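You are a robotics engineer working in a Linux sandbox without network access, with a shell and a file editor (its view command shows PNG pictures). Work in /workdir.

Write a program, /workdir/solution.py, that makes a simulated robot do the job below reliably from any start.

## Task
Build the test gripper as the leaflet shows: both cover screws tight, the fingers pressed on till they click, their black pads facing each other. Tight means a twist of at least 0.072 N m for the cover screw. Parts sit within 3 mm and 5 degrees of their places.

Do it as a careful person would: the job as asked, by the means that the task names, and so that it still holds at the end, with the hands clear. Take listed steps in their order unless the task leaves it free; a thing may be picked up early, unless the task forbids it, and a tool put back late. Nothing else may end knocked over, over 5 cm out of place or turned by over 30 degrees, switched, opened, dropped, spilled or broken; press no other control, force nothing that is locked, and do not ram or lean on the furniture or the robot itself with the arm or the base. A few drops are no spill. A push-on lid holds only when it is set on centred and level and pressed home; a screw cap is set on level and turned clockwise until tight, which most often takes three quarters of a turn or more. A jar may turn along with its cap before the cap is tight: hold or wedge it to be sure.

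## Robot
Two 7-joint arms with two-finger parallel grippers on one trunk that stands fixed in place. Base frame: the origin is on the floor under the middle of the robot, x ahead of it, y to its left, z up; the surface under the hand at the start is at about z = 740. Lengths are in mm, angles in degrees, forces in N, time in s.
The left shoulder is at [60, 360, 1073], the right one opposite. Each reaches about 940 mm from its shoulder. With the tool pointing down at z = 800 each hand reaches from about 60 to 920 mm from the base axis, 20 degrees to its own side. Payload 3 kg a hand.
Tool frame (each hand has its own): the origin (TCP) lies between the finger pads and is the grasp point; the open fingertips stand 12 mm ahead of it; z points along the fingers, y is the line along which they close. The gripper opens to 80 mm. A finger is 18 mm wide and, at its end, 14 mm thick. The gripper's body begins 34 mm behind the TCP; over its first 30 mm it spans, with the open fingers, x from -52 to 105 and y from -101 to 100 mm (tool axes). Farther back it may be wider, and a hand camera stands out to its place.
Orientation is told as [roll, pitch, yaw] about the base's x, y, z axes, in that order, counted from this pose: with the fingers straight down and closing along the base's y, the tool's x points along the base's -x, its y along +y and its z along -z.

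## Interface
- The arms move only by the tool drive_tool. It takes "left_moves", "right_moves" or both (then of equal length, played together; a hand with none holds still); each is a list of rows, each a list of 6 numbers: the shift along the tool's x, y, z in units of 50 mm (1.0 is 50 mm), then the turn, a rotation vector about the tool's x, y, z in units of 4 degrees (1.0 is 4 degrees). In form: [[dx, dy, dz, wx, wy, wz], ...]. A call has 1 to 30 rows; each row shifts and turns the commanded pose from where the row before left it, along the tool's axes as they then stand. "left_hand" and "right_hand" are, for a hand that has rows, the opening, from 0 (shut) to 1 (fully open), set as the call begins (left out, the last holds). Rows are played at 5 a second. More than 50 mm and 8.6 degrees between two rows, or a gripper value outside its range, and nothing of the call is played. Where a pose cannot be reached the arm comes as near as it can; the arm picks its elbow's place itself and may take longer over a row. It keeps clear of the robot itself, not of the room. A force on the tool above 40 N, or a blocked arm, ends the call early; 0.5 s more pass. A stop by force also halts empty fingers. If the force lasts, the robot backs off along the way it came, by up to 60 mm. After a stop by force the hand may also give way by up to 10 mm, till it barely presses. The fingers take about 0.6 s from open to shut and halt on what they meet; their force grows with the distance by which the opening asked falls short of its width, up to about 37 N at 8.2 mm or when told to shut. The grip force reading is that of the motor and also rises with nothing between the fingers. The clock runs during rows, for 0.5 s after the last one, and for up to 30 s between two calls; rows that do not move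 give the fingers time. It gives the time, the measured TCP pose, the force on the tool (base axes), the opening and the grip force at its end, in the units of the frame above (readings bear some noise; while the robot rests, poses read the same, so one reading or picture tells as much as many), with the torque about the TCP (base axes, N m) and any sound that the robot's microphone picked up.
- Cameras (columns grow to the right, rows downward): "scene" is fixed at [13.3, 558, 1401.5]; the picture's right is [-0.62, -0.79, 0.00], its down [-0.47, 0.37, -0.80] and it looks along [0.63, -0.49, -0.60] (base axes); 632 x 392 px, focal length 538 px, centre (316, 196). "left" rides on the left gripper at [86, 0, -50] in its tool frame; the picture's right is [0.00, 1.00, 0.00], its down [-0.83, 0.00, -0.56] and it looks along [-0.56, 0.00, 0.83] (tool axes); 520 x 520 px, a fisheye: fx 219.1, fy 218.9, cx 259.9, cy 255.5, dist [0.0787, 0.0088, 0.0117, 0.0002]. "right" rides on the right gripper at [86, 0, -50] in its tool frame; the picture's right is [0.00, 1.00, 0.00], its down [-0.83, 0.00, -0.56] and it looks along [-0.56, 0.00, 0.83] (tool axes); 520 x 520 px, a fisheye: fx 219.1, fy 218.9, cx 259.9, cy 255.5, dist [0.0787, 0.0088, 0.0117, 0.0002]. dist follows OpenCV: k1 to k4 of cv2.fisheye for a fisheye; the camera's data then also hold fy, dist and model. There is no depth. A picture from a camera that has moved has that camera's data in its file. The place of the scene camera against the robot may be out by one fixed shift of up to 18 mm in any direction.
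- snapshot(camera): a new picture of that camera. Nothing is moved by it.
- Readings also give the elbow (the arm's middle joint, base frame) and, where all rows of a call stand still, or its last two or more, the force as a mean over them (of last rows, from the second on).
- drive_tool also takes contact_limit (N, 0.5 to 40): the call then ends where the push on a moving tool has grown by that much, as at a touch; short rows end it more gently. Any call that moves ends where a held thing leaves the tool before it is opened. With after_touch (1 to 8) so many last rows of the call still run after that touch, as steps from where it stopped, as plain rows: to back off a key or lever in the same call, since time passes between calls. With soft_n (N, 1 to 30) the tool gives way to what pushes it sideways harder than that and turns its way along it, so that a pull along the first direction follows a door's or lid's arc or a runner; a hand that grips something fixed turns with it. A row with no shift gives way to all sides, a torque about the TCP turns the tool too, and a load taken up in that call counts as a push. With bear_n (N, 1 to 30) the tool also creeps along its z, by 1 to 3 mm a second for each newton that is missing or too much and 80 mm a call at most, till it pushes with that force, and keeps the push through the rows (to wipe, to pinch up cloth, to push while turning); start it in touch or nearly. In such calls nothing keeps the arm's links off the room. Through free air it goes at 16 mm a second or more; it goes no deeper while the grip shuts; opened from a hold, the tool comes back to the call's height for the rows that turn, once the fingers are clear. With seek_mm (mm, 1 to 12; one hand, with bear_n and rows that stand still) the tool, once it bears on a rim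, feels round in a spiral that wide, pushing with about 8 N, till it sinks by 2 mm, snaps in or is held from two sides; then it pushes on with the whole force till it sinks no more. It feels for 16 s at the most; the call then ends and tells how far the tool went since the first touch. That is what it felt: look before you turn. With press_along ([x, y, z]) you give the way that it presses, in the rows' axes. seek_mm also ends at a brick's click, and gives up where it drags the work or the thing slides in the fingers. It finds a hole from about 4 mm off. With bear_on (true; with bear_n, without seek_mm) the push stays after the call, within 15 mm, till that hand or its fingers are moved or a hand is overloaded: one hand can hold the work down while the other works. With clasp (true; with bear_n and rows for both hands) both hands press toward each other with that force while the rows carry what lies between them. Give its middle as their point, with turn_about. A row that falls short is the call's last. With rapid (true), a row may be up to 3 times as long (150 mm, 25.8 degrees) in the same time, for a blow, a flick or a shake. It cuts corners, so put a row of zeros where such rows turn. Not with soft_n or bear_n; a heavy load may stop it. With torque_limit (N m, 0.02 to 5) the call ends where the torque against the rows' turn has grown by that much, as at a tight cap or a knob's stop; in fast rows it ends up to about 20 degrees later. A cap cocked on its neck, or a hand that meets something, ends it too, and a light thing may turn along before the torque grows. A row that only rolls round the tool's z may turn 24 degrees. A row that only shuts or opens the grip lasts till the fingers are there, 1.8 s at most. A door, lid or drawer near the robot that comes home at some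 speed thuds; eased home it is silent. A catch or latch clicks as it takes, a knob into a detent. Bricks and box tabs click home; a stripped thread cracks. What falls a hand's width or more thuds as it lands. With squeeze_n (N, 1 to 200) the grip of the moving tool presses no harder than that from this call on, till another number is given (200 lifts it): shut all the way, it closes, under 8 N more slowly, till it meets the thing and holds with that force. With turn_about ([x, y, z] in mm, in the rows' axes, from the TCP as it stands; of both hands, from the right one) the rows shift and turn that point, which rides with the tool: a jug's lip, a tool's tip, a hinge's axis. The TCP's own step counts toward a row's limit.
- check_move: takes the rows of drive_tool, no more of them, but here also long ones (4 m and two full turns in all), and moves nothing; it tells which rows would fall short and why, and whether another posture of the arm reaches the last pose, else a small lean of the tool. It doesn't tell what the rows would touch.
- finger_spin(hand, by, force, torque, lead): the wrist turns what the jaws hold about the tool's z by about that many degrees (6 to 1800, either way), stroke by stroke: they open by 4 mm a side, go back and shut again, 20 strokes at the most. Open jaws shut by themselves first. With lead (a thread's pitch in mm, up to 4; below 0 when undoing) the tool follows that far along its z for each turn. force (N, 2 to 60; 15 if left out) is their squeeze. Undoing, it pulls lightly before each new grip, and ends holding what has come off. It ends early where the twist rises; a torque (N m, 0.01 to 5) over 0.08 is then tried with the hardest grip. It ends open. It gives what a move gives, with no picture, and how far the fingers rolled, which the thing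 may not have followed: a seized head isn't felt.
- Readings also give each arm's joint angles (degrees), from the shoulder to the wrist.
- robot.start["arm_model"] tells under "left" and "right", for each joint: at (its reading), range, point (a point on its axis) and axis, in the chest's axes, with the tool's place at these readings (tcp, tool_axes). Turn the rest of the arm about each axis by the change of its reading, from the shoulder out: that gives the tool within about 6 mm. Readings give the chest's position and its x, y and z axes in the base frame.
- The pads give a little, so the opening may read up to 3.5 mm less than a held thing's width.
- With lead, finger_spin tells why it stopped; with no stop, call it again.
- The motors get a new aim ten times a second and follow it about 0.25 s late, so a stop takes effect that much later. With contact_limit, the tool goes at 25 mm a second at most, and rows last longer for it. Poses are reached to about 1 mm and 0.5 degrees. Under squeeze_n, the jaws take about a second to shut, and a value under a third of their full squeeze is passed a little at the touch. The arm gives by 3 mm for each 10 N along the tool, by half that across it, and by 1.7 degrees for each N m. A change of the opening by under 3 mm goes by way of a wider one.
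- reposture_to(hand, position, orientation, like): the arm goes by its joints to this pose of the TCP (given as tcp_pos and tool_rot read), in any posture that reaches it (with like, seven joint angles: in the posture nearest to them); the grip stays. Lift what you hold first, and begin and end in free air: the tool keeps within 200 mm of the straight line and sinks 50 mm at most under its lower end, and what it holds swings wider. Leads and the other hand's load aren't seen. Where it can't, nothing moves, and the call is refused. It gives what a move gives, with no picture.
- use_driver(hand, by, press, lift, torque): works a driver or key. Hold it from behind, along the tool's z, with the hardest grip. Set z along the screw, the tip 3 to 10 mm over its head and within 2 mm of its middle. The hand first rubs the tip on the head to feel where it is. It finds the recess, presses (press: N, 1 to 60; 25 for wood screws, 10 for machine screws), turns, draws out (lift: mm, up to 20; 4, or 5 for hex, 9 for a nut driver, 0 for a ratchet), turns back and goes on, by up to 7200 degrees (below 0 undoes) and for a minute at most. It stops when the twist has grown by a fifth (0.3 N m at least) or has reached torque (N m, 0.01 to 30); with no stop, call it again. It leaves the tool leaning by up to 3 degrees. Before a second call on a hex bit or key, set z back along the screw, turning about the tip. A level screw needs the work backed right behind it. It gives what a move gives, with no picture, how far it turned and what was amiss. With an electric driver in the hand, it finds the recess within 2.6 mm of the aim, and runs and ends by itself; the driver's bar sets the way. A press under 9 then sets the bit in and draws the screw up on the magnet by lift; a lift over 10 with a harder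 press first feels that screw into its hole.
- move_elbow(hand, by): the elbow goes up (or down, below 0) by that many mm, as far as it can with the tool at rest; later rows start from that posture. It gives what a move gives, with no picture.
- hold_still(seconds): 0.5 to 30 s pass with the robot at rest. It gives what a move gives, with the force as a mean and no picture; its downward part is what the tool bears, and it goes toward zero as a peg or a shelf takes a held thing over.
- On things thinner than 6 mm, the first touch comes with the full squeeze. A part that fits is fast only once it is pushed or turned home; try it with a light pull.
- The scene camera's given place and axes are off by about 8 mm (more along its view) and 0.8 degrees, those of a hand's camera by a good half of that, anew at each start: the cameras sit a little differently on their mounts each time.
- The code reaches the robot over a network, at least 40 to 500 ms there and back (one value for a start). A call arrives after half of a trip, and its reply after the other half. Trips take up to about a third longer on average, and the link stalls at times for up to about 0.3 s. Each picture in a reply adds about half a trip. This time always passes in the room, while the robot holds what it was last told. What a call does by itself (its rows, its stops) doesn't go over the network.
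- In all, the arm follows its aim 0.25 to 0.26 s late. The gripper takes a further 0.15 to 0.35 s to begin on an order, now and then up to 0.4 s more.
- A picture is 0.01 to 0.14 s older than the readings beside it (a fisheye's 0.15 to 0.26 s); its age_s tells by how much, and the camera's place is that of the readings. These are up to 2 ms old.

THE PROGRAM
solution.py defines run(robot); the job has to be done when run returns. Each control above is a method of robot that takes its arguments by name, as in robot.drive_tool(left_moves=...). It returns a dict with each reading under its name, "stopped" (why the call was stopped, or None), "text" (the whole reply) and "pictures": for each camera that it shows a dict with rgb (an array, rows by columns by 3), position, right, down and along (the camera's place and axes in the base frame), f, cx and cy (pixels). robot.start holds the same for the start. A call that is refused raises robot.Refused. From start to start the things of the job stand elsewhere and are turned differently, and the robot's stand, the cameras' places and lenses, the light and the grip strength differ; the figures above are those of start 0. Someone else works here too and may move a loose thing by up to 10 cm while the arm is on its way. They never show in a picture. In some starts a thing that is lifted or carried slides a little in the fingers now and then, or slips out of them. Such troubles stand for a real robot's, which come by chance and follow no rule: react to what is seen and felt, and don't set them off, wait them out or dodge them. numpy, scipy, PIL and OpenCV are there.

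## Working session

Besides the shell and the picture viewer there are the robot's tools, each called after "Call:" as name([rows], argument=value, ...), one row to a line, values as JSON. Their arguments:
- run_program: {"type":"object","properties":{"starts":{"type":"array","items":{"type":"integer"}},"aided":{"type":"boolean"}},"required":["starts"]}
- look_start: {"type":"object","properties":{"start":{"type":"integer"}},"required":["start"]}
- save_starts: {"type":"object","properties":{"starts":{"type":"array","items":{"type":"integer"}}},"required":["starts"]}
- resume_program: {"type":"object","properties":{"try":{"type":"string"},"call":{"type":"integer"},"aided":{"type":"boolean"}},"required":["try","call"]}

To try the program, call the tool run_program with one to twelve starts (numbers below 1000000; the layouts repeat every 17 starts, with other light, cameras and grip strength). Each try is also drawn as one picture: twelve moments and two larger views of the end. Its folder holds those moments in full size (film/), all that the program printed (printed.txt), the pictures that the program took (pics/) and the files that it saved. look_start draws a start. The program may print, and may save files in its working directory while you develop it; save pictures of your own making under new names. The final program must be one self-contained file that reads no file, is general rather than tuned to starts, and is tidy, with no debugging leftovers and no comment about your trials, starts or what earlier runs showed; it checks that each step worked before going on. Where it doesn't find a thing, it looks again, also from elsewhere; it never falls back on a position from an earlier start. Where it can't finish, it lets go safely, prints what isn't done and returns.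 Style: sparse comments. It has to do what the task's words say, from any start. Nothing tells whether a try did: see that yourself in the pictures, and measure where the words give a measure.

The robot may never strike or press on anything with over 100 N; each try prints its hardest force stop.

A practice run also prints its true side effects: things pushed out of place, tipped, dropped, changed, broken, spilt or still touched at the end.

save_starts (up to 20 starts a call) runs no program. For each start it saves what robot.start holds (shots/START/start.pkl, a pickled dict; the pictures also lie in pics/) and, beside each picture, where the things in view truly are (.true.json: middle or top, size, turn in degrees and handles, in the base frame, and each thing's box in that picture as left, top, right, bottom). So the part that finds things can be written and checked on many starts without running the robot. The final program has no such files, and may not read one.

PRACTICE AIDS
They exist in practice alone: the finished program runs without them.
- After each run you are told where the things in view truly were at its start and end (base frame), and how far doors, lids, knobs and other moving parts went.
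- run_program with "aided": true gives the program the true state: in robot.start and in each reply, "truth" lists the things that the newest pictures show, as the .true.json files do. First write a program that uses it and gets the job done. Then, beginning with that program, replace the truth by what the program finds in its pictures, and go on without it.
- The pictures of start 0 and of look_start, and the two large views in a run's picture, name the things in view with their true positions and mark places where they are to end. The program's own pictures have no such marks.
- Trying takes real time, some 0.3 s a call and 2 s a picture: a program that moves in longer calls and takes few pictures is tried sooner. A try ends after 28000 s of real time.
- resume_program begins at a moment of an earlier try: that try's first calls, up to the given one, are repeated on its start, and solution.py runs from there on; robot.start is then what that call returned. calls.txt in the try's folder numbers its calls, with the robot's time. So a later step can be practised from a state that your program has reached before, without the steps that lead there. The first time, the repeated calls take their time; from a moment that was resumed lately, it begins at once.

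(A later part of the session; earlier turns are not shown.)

```bash
cd /workdir; cat src/d_arm.py src/e_bench.py
```

```text
# ---------------------------------------------------------------- the arms

EMPTY = 1.5


def tool_axes(yaw, lean=Z):
    """Tool axes for a heading, leaning so that the wrist lies along lean from the fingers."""
    return swing(Z, lean) @ turn(Z, yaw) @ DOWN


def yaw_and_lean(R):
    lean = -R[:, 2]
    return heading(-(swing(lean, Z) @ R)[:, 0]), lean


def rotations(axis, angles):
    K = np.cross(np.eye(3), axis)
    return np.eye(3) + np.sin(angles)[:, None, None] * K + (1 - np.cos(angles))[:, None, None] * (K @ K)


class Kinematics:
    def __init__(self, model, chest):
        self.at, self.limits = np.radians(model['at']), np.radians(model['range'])
        self.points, self.axes = carry(chest, model['point']), unit(np.array(model['axis']) @ chest[:3, :3].T)
        self.tool = chest @ pose(model['tcp'], np.array(model['tool_axes']).T)
        self.shoulder = self.points[0]
        self.side = np.sign(self.axes[6, 2])

    def forward(self, q):
        R, p = np.tile(np.eye(3), (len(q), 1, 1)), np.zeros((len(q), 3))
        points, axes = [], []
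        for i in range(7):
            points.append(R @ self.points[i] + p)
            axes.append(R @ self.axes[i])
            R = R @ rotations(self.axes[i], q[:, i] - self.at[i])
            p = points[-1] - R @ self.points[i]
        return R @ self.tool[:3, 3] + p, R @ self.tool[:3, :3], np.stack(points, 1), np.stack(axes, 1)

    def wrist(self, T):
        """The tool's yaw, counted the way round that the last joint can get there."""
        bearing = heading(T[:3, 3] - self.shoulder)
        middle = bearing + self.side * np.degrees(self.limits[6].mean())
        return middle + (yaw_and_lean(T[:3, :3])[0] - middle + 180) % 360 - 180

    def solve(self, poses):
        """Elbow-up joint angles for the poses, and the degrees that they leave to the nearest limit."""
        poses = np.asarray(poses)
        bearing = np.radians([heading(T[:3, 3] - self.shoulder) for T in poses])
        q = np.tile(np.radians([0, 30, 0, 100, 0, 50, 0.0]), (len(poses), 1))
        q[:, 0] = -self.side * bearing
        q[:, 6] = self.side * (np.radians([self.wrist(T) for T in poses]) - bearing)
        for k in range(24):
            p, R, points, axes = self.forward(q)
            error = np.c_[(poses[:, :3, 3] - p) / 300, rotvec(poses[:, :3, :3] @ R.transpose(0, 2, 1))]
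            J = np.concatenate([np.cross(axes, p[:, None] - points) / 300, axes], 2)
            solver = J @ np.linalg.inv(J.transpose(0, 2, 1) @ J + 2e-3 * np.eye(6))
            pull = -0.4 * q * np.eye(7)[2] * (k < 16)
            step = pull + (solver @ (error - (pull[:, None] @ J)[:, 0])[..., None])[..., 0]
            step /= np.maximum(1, np.abs(step).max(1, keepdims=True) / 0.35)
            q = np.clip(q + step, *self.limits.T)
        spare = np.degrees(np.minimum(q - self.limits[:, 0], self.limits[:, 1] - q))
        spare[:, 3] = np.minimum(spare[:, 3], np.degrees(q[:, 3]) - 27)
        return q, np.where(np.linalg.norm(error, axis=1) < 0.01, spare.min(1), -99), points


def line(A, B, step, degrees):
    distance, arc = apart(A, B)
    n = max(1, int(np.ceil(max(distance / step, arc / degrees))))
    way = rotvec(A[:3, :3].T @ B[:3, :3])
    return [pose(A[:3, 3] + (B[:3, 3] - A[:3, 3]) * s, A[:3, :3] @ Rotation.from_rotvec(way * s).as_matrix())
            for s in np.arange(1, n + 1) / n]


def rows_through(poses):
    steps = [inverse(A) @ B for A, B in zip(poses, poses[1:])]
    return [np.r_[D[:3, 3] / 50, np.degrees(rotvec(D[:3, :3])) / 4].tolist() for D in steps]


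class Arm:
    def __init__(self, rig, name):
        self.rig, self.name = rig, name
        start = rig.state
        self.model = Kinematics(start['arm_model'][name], pose(start['chest position'], np.array(start['chest axes']).T))
        self.aim = self.pose
        self.held, self.taken_from = None, None

    def read(self, key):
        return np.array(self.rig.state[f'{self.name}_{key}'], float)

    @property
    def pose(self):
        return pose(self.read('tcp_pos'), Rotation.from_euler('xyz', self.read('tool_rot'), degrees=True).as_matrix() @ DOWN)

    @property
    def gap(self):
        return float(self.read('finger_gap'))

    @property
    def load(self):
        """Where the thing is that it holds."""
        return self.pose @ self.held.T

    def check_grip(self):
        if self.gap < EMPTY:
            raise Trouble(f'the {self.held.kind} has slipped out')

    def bringing(self, T):
        """The tool pose that puts the held thing at T."""
        return T @ inverse(self.held.T)

    def strain(self, poses):
        """How hard the poses are to take: nought if with ease, endless if not at all."""
        spare = self.model.solve(poses)[1]
        return np.where(spare > 3, np.maximum(25 - spare, 0) / 4, np.inf)

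    def play(self, path, gap=None, **options):
        """Drives through the poses; tells whether it got to the last one."""
        if gap is not None:
            options[f'{self.name}_hand'] = float(np.clip(gap / 80, 0, 1))
        for first in range(0, len(path), 30):
            part = path[first:first + 30]
            reply = self.rig.call('drive_tool', **{f'{self.name}_moves': rows_through([self.aim] + part)}, **options)
            distance, arc = apart(self.pose, part[-1])
            astray = distance > 3 or arc > 1.5
            self.aim = self.pose if astray or reply['stopped'] else part[-1]
            if reply['stopped'] or astray and 'out of reach' in reply['text']:
                return False
        return True

    def raise_elbow(self):
        """Brings the elbow back up; left to itself it swings out toward the furniture."""
        sag = self.model.solve([self.aim])[2][0, 3, 2] - self.read('elbow')[2]
        if sag > 20:
            self.rig.call('move_elbow', hand=self.name, by=float(sag))

    def move(self, T, step=30.0, degrees=8.0, rest=0, **options):
        return self.play(line(self.aim, T, step, degrees) + [T] * rest, **options)

    def shift(self, d, **options):
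        return self.move(shifted(self.aim, d), **options)

    def wait(self, rows=1, **options):
        return self.play([self.aim] * rows, **options)

    def feel(self, reach, force):
        """Presses down and feels round for a hole."""
        self.rig.call('drive_tool', **{f'{self.name}_moves': [[0.0] * 6] * 3}, bear_n=force, seek_mm=reach,
                      press_along=(-self.aim[2, :3]).tolist())
        self.aim = self.pose

    def settle(self, T, within=0.3, tries=5):
        """Brings the measured pose onto T, as the joints stick a little."""
        for attempt in range(tries):
            now = self.pose
            off = np.linalg.norm((now[:3, 3] - T[:3, 3]) * (1, 1, 0.5))
            if off < within * (1 + attempt / 4) and apart(now, T)[1] < 0.3:
                break
            self.aim = now if attempt or apart(now, self.aim)[0] < 0.8 else pose((now + self.aim)[:3, 3] / 2, self.aim[:3, :3])
            self.move(T, step=3.0, degrees=1.0)

    def sweep(self, A, B, step=45.0):
        """Poses from A to B that turn the wrist the way round that it can go."""
        yaws = [self.model.wrist(T) for T in (A, B)]
        leans = [-T[:3, 2] for T in (A, B)]
        arc = np.hypot(yaws[1] - yaws[0], angle(*leans))
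        n = max(1, int(np.ceil(max(apart(A, B)[0] / step, arc / 7.5))))
        return [pose(A[:3, 3] * (1 - s) + B[:3, 3] * s,
                     tool_axes(yaws[0] * (1 - s) + yaws[1] * s, unit(leans[0] * (1 - s) + leans[1] * s)))
                for s in np.arange(1, n + 1) / n]


class Rig:
    """The robot with its last readings and its cameras."""

    def __init__(self, robot):
        self.robot, self.state, self.snaps = robot, robot.start, 0
        self.arms = {name: Arm(self, name) for name in HANDS}
        self.cameras = {}
        for name, picture in robot.start['pictures'].items():
            axes = Rotation.from_matrix(np.stack([picture[k] for k in ('right', 'down', 'along')], 1)).as_matrix()
            carrier = self.arms[name].pose if name in HANDS else np.eye(4)
            self.cameras[name] = Camera(name, inverse(carrier) @ pose(picture['position'], axes))

    def call(self, control, **arguments):
        try:
            self.state = getattr(self.robot, control)(**arguments)
        except self.robot.Refused as refusal:
            raise Trouble(f'{control} was refused: {refusal}') from refusal
        self.snaps += any(line.startswith('heard') and 'snap' in line for line in self.state['text'].splitlines())
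        return self.state

    def view(self, name, picture):
        return View(picture, self.cameras[name], {n: a.pose for n, a in self.arms.items()},
                    {n: a.gap for n, a in self.arms.items()})

    def look(self, *names):
        self.call('hold_still', seconds=0.5)
        return [self.view(name, self.robot.snapshot(camera=name)['pictures'][name]) for name in names]

    def watching(self, name, target, distance, yaw, elevation):
        """The tool pose from which its camera looks at the target, so many degrees below level."""
        mount = self.cameras[name].mount
        R = turn(Z, yaw) @ turn(Y, elevation - 90 + angle(mount[:3, 2], Z)) @ DOWN
        return pose(target - R @ (distance * mount[:3, 2] + mount[:3, 3]), R)


# ---------------------------------------------------------------- what stands on the table

CLEAR, FAINT = 0.55, 0.3
RESTING, LOOSE = (6, 6, 0.5, 0.3, 0.3, 10), (6, 6, 3, 6, 6, 10)


def fit_large(views, kind, shape, places, yaws):
    """The best fit of a large flat-standing thing near any of the places."""
    offsets = grid(60, 60, 12).reshape(-1, 3)
    trials = [(pose(p, turn(Z, yaw)), offsets) for p in places for yaw in yaws]
    things = [Thing(kind, shape, T) for _, T in hunt(views, shape, trials, 5, 100)[:4]]
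    for thing in things:
        refine(views, [thing], [10, 7, 5, 3], (30, 30, 3, 0.02, 0.02, 6))
    return max(things, key=lambda thing: match(views, thing))


def differ(kind, A, B):
    """Whether two poses of a part look different."""
    if np.linalg.norm(carry(A, kind.shape.middle) - carry(B, kind.shape.middle)) > 5:
        return True
    return min(apart(A @ pose(R=turn(Z, 360 * k / kind.spins)), B)[1] for k in range(kind.spins)) > 25


def any_side(name):
    """Directions all round a part, less those that its symmetry repeats."""
    if name in TURNED:
        pitches = {'screwdriver': range(51, 124, 4), 'pinion': range(0, 91, 13), 'screw': range(0, 181, 13)}
        return [turn(Y, pitch) @ -Z for pitch in pitches[name]]
    k = np.arange(200)
    z, a = (k + 0.5) / 100 - 1, k * np.pi * (3 - np.sqrt(5))
    sides = np.stack([np.sqrt(1 - z * z) * np.cos(a), np.sqrt(1 - z * z) * np.sin(a), z], 1)
    return sides[((sides[:, 0] > -0.1) | (KINDS[name].spins == 1)) & ((z < 0) | (name != 'cover'))]


class Relief:
    """The height of the ground round a spot with the parts on it, their edges drawn in a little."""
    STEP, INSET, SKY = 1.5, 1.2, 1e5

    def __init__(self, bench, parts, spot, half):
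        cells = spot + grid(half, half, self.STEP)
        P = cells.reshape(-1, 3)
        P[:, 2] = bench.ground(P, -self.INSET)
        for part in parts:
            back = inverse(part.T)
            share = part.shape.crossing(carry(back, P), carry(back, spot + self.SKY * Z), -self.INSET)
            P[:, 2] += share * self.SKY + self.INSET * (share > 0)
        self.corner, self.height = P[0, :2], cells[..., 2]

    def __call__(self, P):
        index = np.clip(np.rint((P[..., :2] - self.corner) / self.STEP).astype(int), 0, len(self.height) - 1)
        return self.height[index[..., 0], index[..., 1]]


class Bench:
    """The board, the leaflet and the parts found so far; built lists those that make up the work, the body first."""

    def __init__(self, views):
        from_hands = [v for v in views if v.camera.name in HANDS]
        for view in from_hands:
            aim_by_jaws(view)
        places = grid(130, 130, 130).reshape(-1, 3) + (600, -60, 750)
        self.board = fit_large(from_hands, 'board', BOARD, places, range(-108, -71, 3))
        places = carry(self.board.T, grid(130, 0, 130).reshape(-1, 3) + (0, 265, -BOARD_THICK))
        self.leaflet = fit_large(views, 'leaflet', LEAFLET, places, heading(self.board.T[:3, 0]) + np.arange(-16, 17, 4))
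        self.parts, self.built, self.lost = [], [], set()
        self.ruled_out, self.missed, self.balked = [], [], []

    @property
    def level(self):
        return self.board.T[2, 3]

    @property
    def scenery(self):
        return self.parts + [self.board]

    def loose(self, name):
        return [p for p in self.parts if p.kind == name and p not in self.built]

    def missing(self, name):
        return KINDS[name].count - sum(p.kind == name for p in self.parts)

    def without(self, parts):
        other = copy.copy(self)
        other.parts = [p for p in self.parts if p not in parts]
        return other

    def move_work(self, T):
        """Takes the work to stand, level, with its body at T."""
        body, *rest = self.built
        T = pose((*T[:2, 3], self.level + BODY_HEIGHT), turn(Z, heading(T[:3, 0])))
        for part in rest:
            part.T = T @ inverse(body.T) @ part.T
        body.T = T

    def ground(self, P, margin=0.0):
        """The height of the table, the board or its fittings under the points."""
        height = np.full(P.shape[:-1], self.level - BOARD_THICK)
        Q = carry(inverse(self.board.T), P)[..., :2]
        for solid in BOARD_BOXES:
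            height[((Q > solid[0, :2] - margin) & (Q < solid[-1, :2] + margin)).all(-1)] = solid[-1, 2] + self.level
        return height

    def above(self, spot):
        """The point just over the ground or the work at the spot."""
        return np.r_[spot[:2], Relief(self, self.built, spot, 3)(spot) + 5]

    def brink(self, P):
        """The price of working over the points, from where a dropped thing could roll off the table."""
        return (np.maximum((-120, 40) - carry(inverse(self.board.T), P)[..., :2], 0) ** 2).sum(-1) / 3600

    def off_leaflet(self, T, pieces):
        back = inverse(self.leaflet.T) @ T
        return min(LEAFLET_STAND.distance(carry(back @ p.T, p.shape.skin)).min() for p in pieces)

    def off_ground(self, T, pieces):
        points = [carry(T @ p.T, p.shape.skin) for p in pieces]
        return min((P[:, 2] - self.ground(P, 2.0)).min() for P in points)

    def off_parts(self, T, pieces, parts, enough=40.0):
        """The least distance from the pieces, which ride with a tool at T, to the parts."""
        least = enough
        for piece, part in itertools.product(pieces, parts):
            there = inverse(T @ piece.T) @ part.T
            if piece.shape.distance(carry(there, part.shape.middle)) < part.shape.radius + least:
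                least = min(least, piece.shape.distance(carry(there, part.shape.skin)).min())
        return least

    def has_room(self, thing, parts):
        return (self.off_parts(pose(), [thing], parts) > -2
                and all(differ(KINDS[p.kind], p.T, thing.T) for p in parts if p.kind == thing.kind))

    def in_sight(self, eye, thing):
        """The share of the thing that no other part hides."""
        P = carry(thing.T, thinned(thing.shape.skin, 40))
        hidden = np.zeros(len(P), bool)
        for other in self.scenery:
            if other is not thing:
                back = inverse(other.T)
                hidden |= other.shape.hides(carry(back, P), carry(back, eye), other.fringe)
        return 1 - hidden.mean()

    def tune(self, views):
        """Fits the board, the known parts and the cameras to the pictures, and takes each camera's grey."""
        cameras = list({v.camera.name: v.camera for v in views}.values())
        things = [self.board] + [p for p in self.parts if p.shape.radius > 60]
        slack = [(10, 10, 3, 0.01, 0.01, 2)] + [(3, 3, 2, 2, 2, 3)] * (len(things) - 1)
        refine(views, things, [6, 4, 3, 2], slack, self.parts, cameras)
        refine(views, [self.leaflet], [6, 4, 3], (10, 10, 3, 0.01, 0.01, 3))
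        P = carry(self.board.T, grid(290, 140, 20).reshape(-1, 3))
        for camera in cameras:
            seen = [(v, v.project(P)) for v in views if v.camera is camera]
            camera.grey = np.median(np.vstack([sample(v.rgb, uv[v.inside(uv)]) for v, uv in seen]), 0) + 6.0

    def seeds(self, views, kind, known):
        """Spots that look like the kind from all sides and that nothing known accounts for, likeliest first."""
        step, size = 4.0, np.clip(kind.shape.radius / 3.5, 6, 25)
        cells = carry(self.board.T, grid(520, 300, step) + (80, 20, 0))
        P = cells.reshape(-1, 3)
        P[:, 2] = self.ground(P) + min(kind.shape.radius / 2.5, 25) + 5
        total, weight = np.zeros(len(P)), np.zeros(len(P))
        for view in views:
            eye, uv = view.pose[:3, 3], view.project(P)
            near = np.flatnonzero(view.inside(uv, 6) & (np.linalg.norm(P - eye, axis=1) < 480))
            beyond, shown = P[near] + 60 * unit(P[near] - eye), np.ones(len(near), bool)
            for other in view.hands + self.parts + known:
                back = inverse(other.place(view))
                shown &= ~other.shape.hides(carry(back, beyond), carry(back, eye), 1.0 if other.hand else 4.0)
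            near = near[shown]
            like = view.likeness(uv[near], kind.colour)
            if kind.colour == 'steel':
                like = like * sample(view.corners(), uv[near])
            closeness = (250 / np.linalg.norm(P[near] - eye, axis=1)) ** 2
            total[near] += closeness * np.sqrt(like)
            weight[near] += closeness
        agreed = ((total / (weight + 0.4)) ** 2).reshape(cells.shape[:2])
        heat = ndimage.gaussian_filter(agreed, size / step) - ndimage.gaussian_filter(agreed, 3 * size / step)
        peaks = np.flatnonzero((heat == ndimage.maximum_filter(heat, int(4 * size / step) + 2)) & (heat > 0.01))
        return P[peaks[np.argsort(-heat.flat[peaks])]]

    def tilts(self, kind, spot, reach):
        """Level, and near a step in the ground also tipped down that step."""
        around = ring(kind.shape.radius * 0.8 + reach / 2, 0)
        downhill = -(around * self.ground(spot + around)[:, None]).sum(0)
        drops = (0.5, 1.1) if np.linalg.norm(downhill) > 1 else ()
        slopes = [np.degrees(np.arctan(drop * BOARD_THICK / kind.shape.radius)) for drop in drops]
        return [None] + [turn(unit(np.cross(Z, downhill)), slope) for slope in slopes]

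    def trials(self, kind, spot, reach, relief, rests, tilt=None):
        """The ways in which a part could lie on those sides near the spot: level, or tilted and propped up."""
        shape = kind.shape
        offsets = grid(reach, reach, np.clip(min(shape.radius, 2 * reach) / 10, 1.2, 4)).reshape(-1, 3)
        tried = offsets[:1 if np.ptp(relief.height) == 0 else None]
        support = np.vstack([thinned(shape.corners, 32), thinned(shape.skin, 100)])
        for rest in rests:
            for yaw in np.arange(0, 360 / kind.spins if abs(rest[2]) == 1 else 360, np.clip(400 / shape.radius, 4, 15)):
                R = (np.eye(3) if tilt is None else tilt) @ turn(Z, yaw) @ swing(unit(np.array(rest)), -Z)
                T = pose(spot - R @ kind.mark, R)
                feet, middle = carry(T, support), carry(T, shape.middle)
                lifts = relief(feet + tried[:, None]) - feet[:, 2]
                lift = lifts.max(1)
                if tilt is None:
                    bearing = lifts > lift[:, None] - 1
                    overhang = np.linalg.norm(bearing @ (feet - middle)[:, :2], axis=1) / bearing.sum(1)
                    lift = np.where(overhang < 0.4 * shape.radius, lift, relief(middle + tried) - feet[:, 2].min())
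                yield T, offsets + lift[:, None] * Z

    def in_place(self, name, spot):
        """The ways in which a part could sit in one of its places near the spot, or a screw lean there."""
        places = [body.T @ T for body in self.built[:1] for T in PLACES.get(name, ())]
        leans = [np.eye(3)] + [turn(axis, 16) for axis in ring(1, 0, n=8) if name == 'screw']
        offsets = grid(12 if name in SLIDING else 1.5, 1.5, 1.5).reshape(-1, 1, 3) + np.arange(-4.5, 5, 1.5)[:, None] * Z
        return [(T @ pose(R=R), offsets.reshape(-1, 3) @ T[:3, :3].T) for T in places for R in leans
                if np.linalg.norm((carry(T, KINDS[name].mark) - spot)[:2]) < 30]

    def rate(self, views, thing, others):
        """How well the part's edges and its colour agree with the pictures; a screw must also glint and be in sight."""
        P = carry(thing.T, thing.shape.middle + 0.8 * (thinned(thing.shape.skin, 80) - thing.shape.middle))
        kind = KINDS[thing.kind]
        tint = np.mean([v.likeness(v.project(P), kind.colour).mean() for v in views]) / kind.tint
        rating = match(views, thing, others) * min(1.0, 0.4 + 0.6 * tint)
        if thing.kind == 'screw':
            glints = np.mean([sample(v.corners(), v.project(P)).mean() for v in views])
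            shown, whole = (sum(len(outline(v, thing, hiding)[0]) for v in views) for hiding in (others, ()))
            rating *= min(1.0, glints / 0.85) ** 2 * min(1.0, 2 * shown / (whole + 1))
        return rating

    def guesses(self, name, spot, reach, relief, known):
        """Groups of trials, likeliest first: each with its slack, its doubt, and the rating that makes it needless."""
        kind = KINDS[name]
        yield self.in_place(name, spot), LOOSE, 0.0, 1.0
        for unusual, rests in enumerate((kind.rests[:1], kind.rests[1:])):
            for tilt in self.tilts(kind, spot, reach):
                slack, doubt = (RESTING, 0.0) if tilt is None else (LOOSE, 0.04)
                yield self.trials(kind, spot, reach, relief, rests, tilt), slack, doubt + 0.02 * unusual, CLEAR if unusual else 1.0
        if name in self.lost:
            yield [(known.T, grid(4, 4, 2).reshape(-1, 3))] if known else [], LOOSE, 0.07, 1.0
            yield self.trials(kind, spot, reach, relief, any_side(name), np.eye(3)), LOOSE, 0.07, 1.35 * kind.sure

    def locate(self, views, name, spot, reach, known=None):
        """The part that best explains what the pictures show near the spot, and how well it does."""
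        kind = KINDS[name]
        parts = [p for p in self.parts if p is not known]
        others, relief = parts + [self.board], Relief(self, parts, spot, reach + 1.6 * kind.shape.radius)
        best = (0.0, None)
        for k, (trials, slack, doubt, enough) in enumerate(self.guesses(name, spot, reach, relief, known)):
            if best[0] > enough:
                continue
            tried, solid, tumbled = [], [p for p in parts if k or p.kind == name], doubt > 0.06
            for _, T in hunt(views, kind.shape, trials, 2):
                if len(tried) == (7 if name == 'screw' or tumbled else 3):
                    break
                if all(differ(kind, T, other) for other in tried):
                    tried.append(T)
                    thing = Thing(name, kind.shape, T)
                    for _ in range(3 if tumbled else 1):
                        refine(views, [thing], SPANS, slack, others)
                    if name in TURNED and abs(thing.T[2, 2]) < 0.99:
                        thing.T = thing.T @ pose(R=turn(Z, heading(thing.T[2])))
                    rating = self.rate(views, thing, others) - doubt
                    if rating > best[0] and self.has_room(thing, solid):
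                        best = (rating, thing)
        return best

    def on_print(self, thing):
        """Whether a steel part lies on the board's label, whose letters are easily taken for one."""
        return KINDS[thing.kind].colour == 'steel' and self.off_parts(pose(), [Thing('label', LABEL, self.board.T)], [thing]) < 3

    def misses(self, thing):
        """How often the fingers have found no such part there."""
        return sum(p.kind == thing.kind and np.linalg.norm(p.middle - thing.middle) < 15 for p in self.missed)

    def leads(self, views, name, thorough, hints=()):
        """What looks like the missing parts of the kind, likeliest first; hints are further spots to try."""
        kind, missing = KINDS[name], self.missing(name)
        known = [self.leaflet] + [Thing('board', shape, self.board.T) for shape in (FITTED, LABEL) if not thorough]
        ruled_out = [p for p in self.ruled_out if p.kind == name]
        spots = [(spot, kind.reach) for spot in self.seeds(views, kind, known)
                 if all(np.linalg.norm((p.middle - spot)[:2]) > 10 for p in ruled_out)]
        found = []
        for spot, reach in spots[:4 * missing] + [(spot, 32) for spot in hints]:
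            clear = [thing for rating, thing in found if rating > CLEAR - 0.1 * (name not in self.lost)]
            if len(clear) < missing and all(np.linalg.norm(carry(t.T, kind.mark) - spot) > reach for t in clear):
                rating, thing = self.locate(self.best_views(views, spot), name, spot, reach)
                if thing and all(differ(kind, p.T, thing.T) for p in ruled_out):
                    found.append((rating - 0.12 * self.on_print(thing) - 0.1 * self.misses(thing), thing))
        things = []
        for rating, thing in sorted(found, key=lambda item: -item[0]):
            if rating > min(FAINT, kind.sure) and self.has_room(thing, things):
                things.append(thing)
        return things

    def discover(self, views, thorough=False):
        """Adds the missing parts that the pictures show, other than of kinds that have got away."""
        for name in KINDS:
            if self.missing(name) and name not in self.lost:
                self.parts += self.leads(views, name, thorough)[:self.missing(name)]
            if name == 'screwdriver' and not self.built:
                self.tune(views)

    def best_views(self, views, spot):
        def handicap(view):
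            eye = view.pose[:3, 3]
            P = spot + ring(8, 4, n=6)
            hidden = ~view.inside(view.project(P), 12)
            for other in view.hands + self.scenery:
                back = inverse(other.place(view))
                hidden |= other.shape.hides(carry(back, P), carry(back, eye))
            return np.linalg.norm(eye - spot) + 400 * hidden.mean()
        return sorted(views, key=handicap)[:3]
```

```bash
cd /workdir; cat src/f_crew.py src/g_grips.py
```

```text
# ---------------------------------------------------------------- getting about and looking

# Each survey: where along and across the board the cameras aim, their heading, elevations and height.
SURVEYS = [((270, 90), (-70, 130), 0, (64, 56), 200), ((290, 170, 55), (-170, 210), 0, (80, 70), 165),
           ((290, 170, 55), (-90, 130), 70, (58, 66), 150), ((460, 330, 200, 65), (-170, 0, 200), -60, (70, 60), 160)]


class Crew(Rig):
    """The two arms at the bench: one works while the other stands aside."""

    def __init__(self, robot):
        super().__init__(robot)
        self.bench = Bench([self.view(name, picture) for name, picture in robot.start['pictures'].items()])

    def pieces(self, arm):
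        return hand_parts(arm.name, 80) + ([arm.held] if arm.held else [])

    def raised(self, arm, T, extra=0.0):
        """T, or as far above it as brings the hand and its load over everything on the bench."""
        tops = [self.bench.level + 66] + [carry(p.T, p.shape.corners)[:, 2].max() for p in self.bench.parts]
        lowest = min(carry(T @ p.T, p.shape.corners)[:, 2].min() for p in self.pieces(arm))
        return shifted(T, Z * max(0, max(tops) + (30 if arm.held else 14) + extra - lowest))

    def route(self, arm, B):
        """A way to B: the rise, and the rest."""
        bench, pieces, step = self.bench, self.pieces(arm), 30.0 if arm.held else 48.0
        for extra in (0, 40, 80, 130, 190):
            A1, B1 = self.raised(arm, arm.aim, extra), self.raised(arm, B, extra)
            stops = [A1] + [self.raised(arm, T) for T in arm.sweep(A1, B1, step)]
            allowed = min(15, bench.off_leaflet(A1, pieces) - 1, bench.off_leaflet(B1, pieces) - 1)
            if all(bench.off_leaflet(T, pieces) > allowed for T in stops):
                rise = line(arm.aim, A1, step, 8.4) if A1[2, 3] > arm.aim[2, 3] + 1 else []
                across = [T for P, Q in zip(stops, stops[1:]) for T in line(P, Q, 48.0, 8.4)]
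                return rise, across + [B1] + line(B1, B, 25.0, 8.4)
        raise Trouble('there is no free way past the leaflet')

    def travel(self, arm, T, gap=None):
        rise, rest = self.route(arm, T)
        legs = [[]]
        for stop in rest:
            if len(legs[-1]) > 1 and angle(legs[-1][0][:3, 2], stop[:3, 2]) > 32:
                legs.append([])
            legs[-1].append(stop)
        going = arm.play(rise)
        for leg in legs:
            if going:
                arm.raise_elbow()
                going = arm.play(leg, gap)
        if not going:
            raise Trouble(f'the {arm.name} arm did not get there: {self.state["stopped"] or "out of reach"}')

    def park(self, arm):
        """Takes the arm aside, and unwinds its joints if they have wound up."""
        home = pose((520, 580 * np.sign(arm.model.shoulder[1]), self.bench.level + 290), DOWN)
        if apart(arm.aim, home)[0] > 20:
            self.travel(arm, home, None if arm.held else 80)
        angles = np.degrees(arm.model.solve([arm.pose])[0][0])
        if not arm.held and np.abs(arm.read('joint angles') - angles).max() > 75:
            self.call('reposture_to', hand=arm.name, position=arm.read('tcp_pos').tolist(),
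                      orientation=arm.read('tool_rot').tolist(), like=angles.tolist())
            arm.aim = arm.pose

    def other(self, arm):
        return next(other for other in self.arms.values() if other is not arm)

    def take_turn(self, name):
        self.park(self.other(self.arms[name]))
        return self.arms[name]

    def nearer(self, point):
        """The arm that stands best for the point, with the other one out of its way."""
        return self.take_turn(min(HANDS, key=lambda n: np.linalg.norm(point - self.arms[n].model.shoulder)
                                  + 0.1 * np.linalg.norm(point - self.arms[n].aim[:3, 3])))

    def free(self, arm, poses, margin=15.0):
        """Those of the poses, in their order, at which the open hand can stand."""
        bench, pieces = self.bench, self.pieces(arm)
        for T, spare in zip(poses, arm.model.solve(poses)[1]):
            if spare > 6 and min(bench.off_leaflet(T, pieces), bench.off_ground(T, pieces),
                                 bench.off_parts(T, pieces, bench.parts)) > margin:
                yield T

    def watch(self, arm, thing, count=2, distance=175.0):
        """Pictures of the thing from several sides."""
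        target, mount = thing.middle, self.cameras[arm.name].mount
        poses = [self.watching(arm.name, target, distance + back, yaw, elevation)
                 for yaw in range(-180, 180, 30) for elevation, back in ((56, 0), (42, 30), (70, 0), (56, 70), (30, 100))]
        eyes = np.array([(T @ mount)[:3, 3] for T in poses])
        merit = np.array([2 * self.bench.in_sight(eye, thing) - angle(T[:3, 2], -Z) / 150
                          - np.linalg.norm(eye - target) / 250 for T, eye in zip(poses, eyes)])
        views, fresh = [], np.full(len(poses), 1.0)
        for _ in range(count):
            turning = np.array([abs(arm.model.wrist(T) - arm.model.wrist(arm.aim)) for T in poses])
            order = np.argsort(turning / 500 - merit - fresh)
            T = next(self.free(arm, [poses[k] for k in order]), None)
            if T is None:
                raise Trouble(f'the {arm.name} camera cannot get near the {thing.kind}')
            self.travel(arm, T, 80)
            views += self.look(arm.name)
            fresh = np.minimum(fresh, [angle(eye - target, views[-1].pose[:3, 3] - target) / 70 for eye in eyes])
        return views

    def survey(self, alongs, acrosses, yaw, elevations, height):
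        """Pictures of the whole board and the table round it."""
        views = []
        for name in sorted(HANDS, key=lambda n: abs(self.arms[n].aim[1, 3])):
            arm = self.take_turn(name)
            side = -np.sign(arm.model.shoulder[1])
            for row, across in enumerate(acrosses):
                for along in alongs[::(-1) ** row]:
                    spot = carry(self.bench.board.T, (side * along, across, 0))
                    toward = unit((arm.model.shoulder - spot) * (1, 1, 0))
                    poses = [self.watching(name, spot + toward * back, height / np.sin(np.radians(e)), side * yaw, e)
                             for back in range(0, 260, 20) for e in elevations]
                    for T in itertools.islice(self.free(arm, poses, 25), 1):
                        self.travel(arm, T, 80)
                        views += self.look(name)
        return views


# ---------------------------------------------------------------- choosing a grip

# Where a part can be held: the point between the pads, how near the fingertips that lies, the part's width there,
# the ways in which the jaws can close there, and how much the hold is to be avoided.
Hold = namedtuple('Hold', 'point depth width ways price')
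SQUARE, CROSSWISE, ROUND = ([turn(Z, yaw) for yaw in yaws] for yaws in ((0, 180), (90, 270), range(0, 360, 15)))
ENDWISE = [turn(X, 90), turn(X, -90)]
ASKEW = [turn(Y, -8.5) @ turn(X, a) for a in range(0, 360, 30) if a % 90]
HOLDS = {
    'body': [Hold((x, 0, z), 0, 54, SQUARE, abs(x) / 4 + price)
             for x in (0, -14, 14, -50, 50) for z, price in ((-12, 0), (-4, 4))],
    'cover': [Hold((x, 0, 3), 10, 54, SQUARE, abs(x) / 5) for x in (0, -20, 20, -52, 52)],
    'screwdriver': [Hold((0, 0, 140), 2.5, 32, SQUARE, 0)],
    'finger': [Hold((3, 0, 42), 3, 19, SQUARE, 0), Hold((5, 0, 54), 3, 19, SQUARE, 1.5),
               Hold((0, 0, 20), 5, 22.4, SQUARE, 5), Hold((0, 0, 20), 5, 19, CROSSWISE, 5),
               Hold((5, 0, 33), 3, 66, ENDWISE, 10)],
    'pinion': [Hold((0, 0, 5.5), 8.5, 21, ROUND, 0), Hold((0, 0, 5.5), 8.5, 11, ENDWISE, 6), Hold((0, 0, 5.5), 16, 11, ENDWISE, 9)],
    'rack': [Hold((0, 0, 26), 4, 14, SQUARE, 0), Hold((0, 0, 26), 4, 10, CROSSWISE, 4),
             Hold((0, 0, 5.5), 8.5, 42, SQUARE, 9), Hold((28, 15.5, 5.5), 8.5, 11, SQUARE, 9),
             Hold((0, -13, 5.5), 8.5, 18, CROSSWISE, 9)],
    'screw': [Hold((0, 0, 16), 8.5, 9, ROUND, 0), Hold((0, 0, 4), 9.9, 4.6, SQUARE, 8),
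              Hold((0, 0, 9), 9.3, 18, [turn(Y, -8.5) @ way for way in ENDWISE], 10), Hold((0, 0, 9), 9.3, 19, ASKEW, 20)],
}

# T is the tool's pose in the part's frame.
Grip = namedtuple('Grip', 'T width price')
Plan = namedtuple('Plan', 'price arm grip opening goal')


def side_grip(height, depth, width, yaw=0, pitch=90, price=0.0):
    return Grip(pose((0, 0, height), turn(Z, yaw) @ turn(Y, pitch) @ turn(Z, 180) @ DOWN) @ pose((0, 0, -depth)), width, price)


def top_grip(point, width, yaw=0):
    return Grip(pose(point, turn(Z, yaw) @ DOWN), width, 0)


# What lies flat is picked up from the side and held upright for the other hand, which takes it from above.
SIDE_GRIPS = {'screwdriver': [side_grip(140, 2.5, 32)],
              'screw': [side_grip(-0.5, 10 + k / 3, 4.6, pitch=81.5, price=k) for k in range(4)],
              'finger': [side_grip(11, 4, width, yaw) for yaw, width in ((0, 22.4), (90, 19), (180, 22.4), (270, 19))]}
TOP_GRIPS = {'screwdriver': [top_grip((0, 0, 174), 33)],
             'screw': [top_grip((0, 0, 24.5), 9)],
             'finger': [top_grip((4, 0, 51), 19, yaw) for yaw in (0, 180)]}


@functools.cache
def grips_of(name):
    return [Grip(pose(hold.point, way @ turn(Y, pitch) @ DOWN) @ pose((aside, 0, -max(hold.depth, depth))),
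                 hold.width, hold.price + price)
            for hold in HOLDS[name] for way in hold.ways for pitch in range(-180, 180, 10)
            for aside, depth, price in ((0, 0, 0), (-4.5, 5, 2), (4.5, 5, 2), (-6, 9.3, 4), (6, 9.3, 4))]


def twins(name, T):
    """The poses in which a part at T would look and work the same."""
    spins = KINDS[name].spins
    flips = [pose(), pose((0, 0, 11), turn(Y, 180))] if name == 'pinion' else [pose()]
    return [T @ flip @ pose(R=turn(Z, 360 * k / spins)) for flip in flips for k in range(spins)]


def leaning(upward):
    return np.degrees(np.arccos(np.clip(-upward, -1, 1)))


def crowding(bench, T, gap, parts):
    """The price of having the hand at T, so wide open; endless where it would touch something."""
    pieces = hand_parts(None, gap)
    if bench.off_ground(T, pieces[:2]) < 1.6 or bench.off_ground(T, pieces[2:]) < 5:
        return np.inf
    room = min(bench.off_parts(T, pieces[:2], parts, 10), bench.off_parts(T, pieces[2:], parts, 12) - 2,
               bench.off_leaflet(T, pieces[:2]) - 2, bench.off_leaflet(T, pieces[2:]) - 8)
    return (10 - room) / 2 if room > 1 else np.inf


def approach(bench, part, grip):
    """The price of taking the part by the grip, and how wide to open for it; what has failed twice is left alone."""
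    T, others = part.T @ grip.T, [p for p in bench.parts if p is not part]
    jaws_and_palm = hand_parts(None, grip.width + 1)
    if sum(np.less(apart(T, failed), (8, 25)).all() for failed in bench.balked) > 1:
        return np.inf, None
    if bench.off_parts(T, jaws_and_palm[:2], [part], 1) < 0 or bench.off_parts(T, jaws_and_palm[2:], [part], 4) < 3:
        return np.inf, None
    return min((crowding(bench, T, gap, others) + price, gap)
               for gap, price in ((min(grip.width + 16, 80), 0), (grip.width + 6, 2)))


def choose(bench, arms, part, goals, steepest, grips=None):
    """The best plan for taking the part to one of the goals, which come with their prices; None if there is none."""
    if not goals:
        return None
    grips, others = grips or grips_of(part.kind), [p for p in bench.parts if p is not part]
    ends, fingers = np.array([T for _, T in goals]), np.array([grip.T[:3, 2] for grip in grips])
    start_lean, end_lean = leaning(fingers @ part.T[2, :3]), leaning(fingers @ ends[:, 2, :3].T)
    prices = (np.array([grip.price for grip in grips]) + start_lean / 10)[:, None] + end_lean / 6 + [p for p, _ in goals]
    prices[(start_lean > 55)[:, None] | (end_lean > steepest)] = np.inf

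    @functools.cache
    def leaving(flat, width):
        return crowding(bench, np.reshape(flat, (4, 4)), width + 8, others)

    best, workable = Plan(np.inf, *[None] * 4), 0
    for k in np.argsort(prices.min(1))[:1200]:
        if prices[k].min() >= best.price or best.arm and workable > 24:
            break
        grip, start = grips[k], part.T @ grips[k].T
        taking, opening = approach(bench, part, grip)
        if prices[k].min() + taking >= best.price:
            continue
        able = [(arm, strain) for arm in arms if (strain := arm.strain([start, shifted(start, 90 * Z)]).max()) < np.inf]
        workable += bool(able)
        options = {j: prices[k, j] + taking + leaving(tuple((ends[j] @ grip.T).round(3).flat), grip.width)
                   for j in np.argsort(prices[k])[:100] if able and prices[k, j] + taking < best.price}
        options = [(price, ends[j]) for j, price in options.items() if price < best.price]
        for arm, strain in able if options else ():
            for (price, end), late in zip(options, arm.strain([end @ grip.T for _, end in options])):
                price += (max(strain, late) + apart(arm.aim, start)[0] / 400
                          + abs(arm.model.wrist(start) - arm.model.wrist(end @ grip.T)) / 300)
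                if price < best.price:
                    best = Plan(price, arm, grip, opening, end)
    return best if best.arm else None


def destination(bench, arm, goals):
    """The best of the goals for what the arm holds already; None if there is none."""
    if not goals:
        return None
    ends = [arm.bringing(T) for _, T in goals]
    prices = [price + strain + crowding(bench, end, arm.gap + 9, bench.parts)
              for (price, _), end, strain in zip(goals, ends, arm.strain(ends))]
    return goals[np.argmin(prices)][1] if min(prices) < np.inf else None


def remoteness(bench, arms, spots, corners):
    """The price of having a footprint with those corners at the spots, for both arms to work on."""
    stretch = np.max([np.linalg.norm((spots[:, None] + corners - arm.model.shoulder)[..., :2], axis=2).max(1)
                      for arm in arms], 0)
    return (np.maximum(np.abs(stretch - 620) - 40, 0) / 35) ** 2 + bench.brink(spots) / 3


def clearings(bench, arms, part, corners, most=3):
    """Spots on the board with room for a footprint with those corners, and their prices, best first."""
    taken = [carry(p.T, p.shape.skin) for p in bench.parts if p is not part] + [carry(bench.board.T, FITTED.skin)]
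    for other in bench.loose('cover') + bench.loose('screwdriver'):
        if other is not part:
            across = np.linspace(-1, 1, 9)[:, None] * unit(other.T[:3, 1] * (1, 1, 0))
            taken.append(carry(other.T, HOLDS[other.kind][0].point) + 75 * across)
    points, sides = np.vstack([thinned(P, 150) for P in taken])[:, :2], ConvexHull(corners[:, :2]).equations
    half = np.abs(corners @ bench.board.T[:3, :3]).max(0)
    cells = carry(bench.board.T, grid(310 - half[0], 162 - half[1], 7).reshape(-1, 3))
    room = np.array([((points - cell[:2]) @ sides[:, :2].T + sides[:, 2]).max(1).min() for cell in cells])
    prices = 150 / np.clip(room, 1, 70) + remoteness(bench, arms, cells, corners)
    spots = []
    for k in np.argsort(prices):
        if room[k] > 8 and len(spots) < most and all(np.linalg.norm(cells[k] - spot) > 15 * most for _, spot in spots):
            spots.append((prices[k], cells[k]))
    return spots


def way_off(bench, arms, part, plan):
    """Where the work can be shifted so as to leave room for the part and the plan; None if it cannot be."""
    body, loose = bench.built[0], [p for p in bench.parts if p not in bench.built]
    hand = [Thing(p.kind, p.shape, part.T @ plan.grip.T @ p.T) for p in hand_parts(None, plan.opening)] if plan else []
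    allowed = min(bench.off_parts(pose(), [body], loose), 6) - 1
    skin, core = carry(body.T, thinned(BODY.skin, 400)), carry(body.T, BODY.corners * 0.6)
    footing = min((bench.ground(core) == bench.level).mean(), 0.9)

    def passable(d):
        return ((bench.ground(core + d) == bench.level).mean() >= footing and bench.ground(skin + d).max() == bench.level
                and bench.off_parts(pose(d), [body], loose) > allowed)

    def price(d):
        return (4 * remoteness(bench, arms, (body.middle + d)[None], core - body.middle)[0]
                - bench.off_parts(pose(d), [body], [part], 110) - 10 * max(bench.off_parts(pose(d), bench.built, hand, 14), 0))

    ways = [d for line_out in ring(20, 0, n=24)
            for d in list(itertools.takewhile(passable, np.arange(1, 9)[:, None] * line_out))[1:]]
    return shifted(body.T, min(ways, key=price)) if ways else None


def standing(shape, spot, R):
    """The pose in which a shape, so turned, just touches the ground at the spot."""
    return pose(spot - (R @ shape.middle) * (1, 1, 0) - (shape.corners @ R[2]).min() * Z, R)
```

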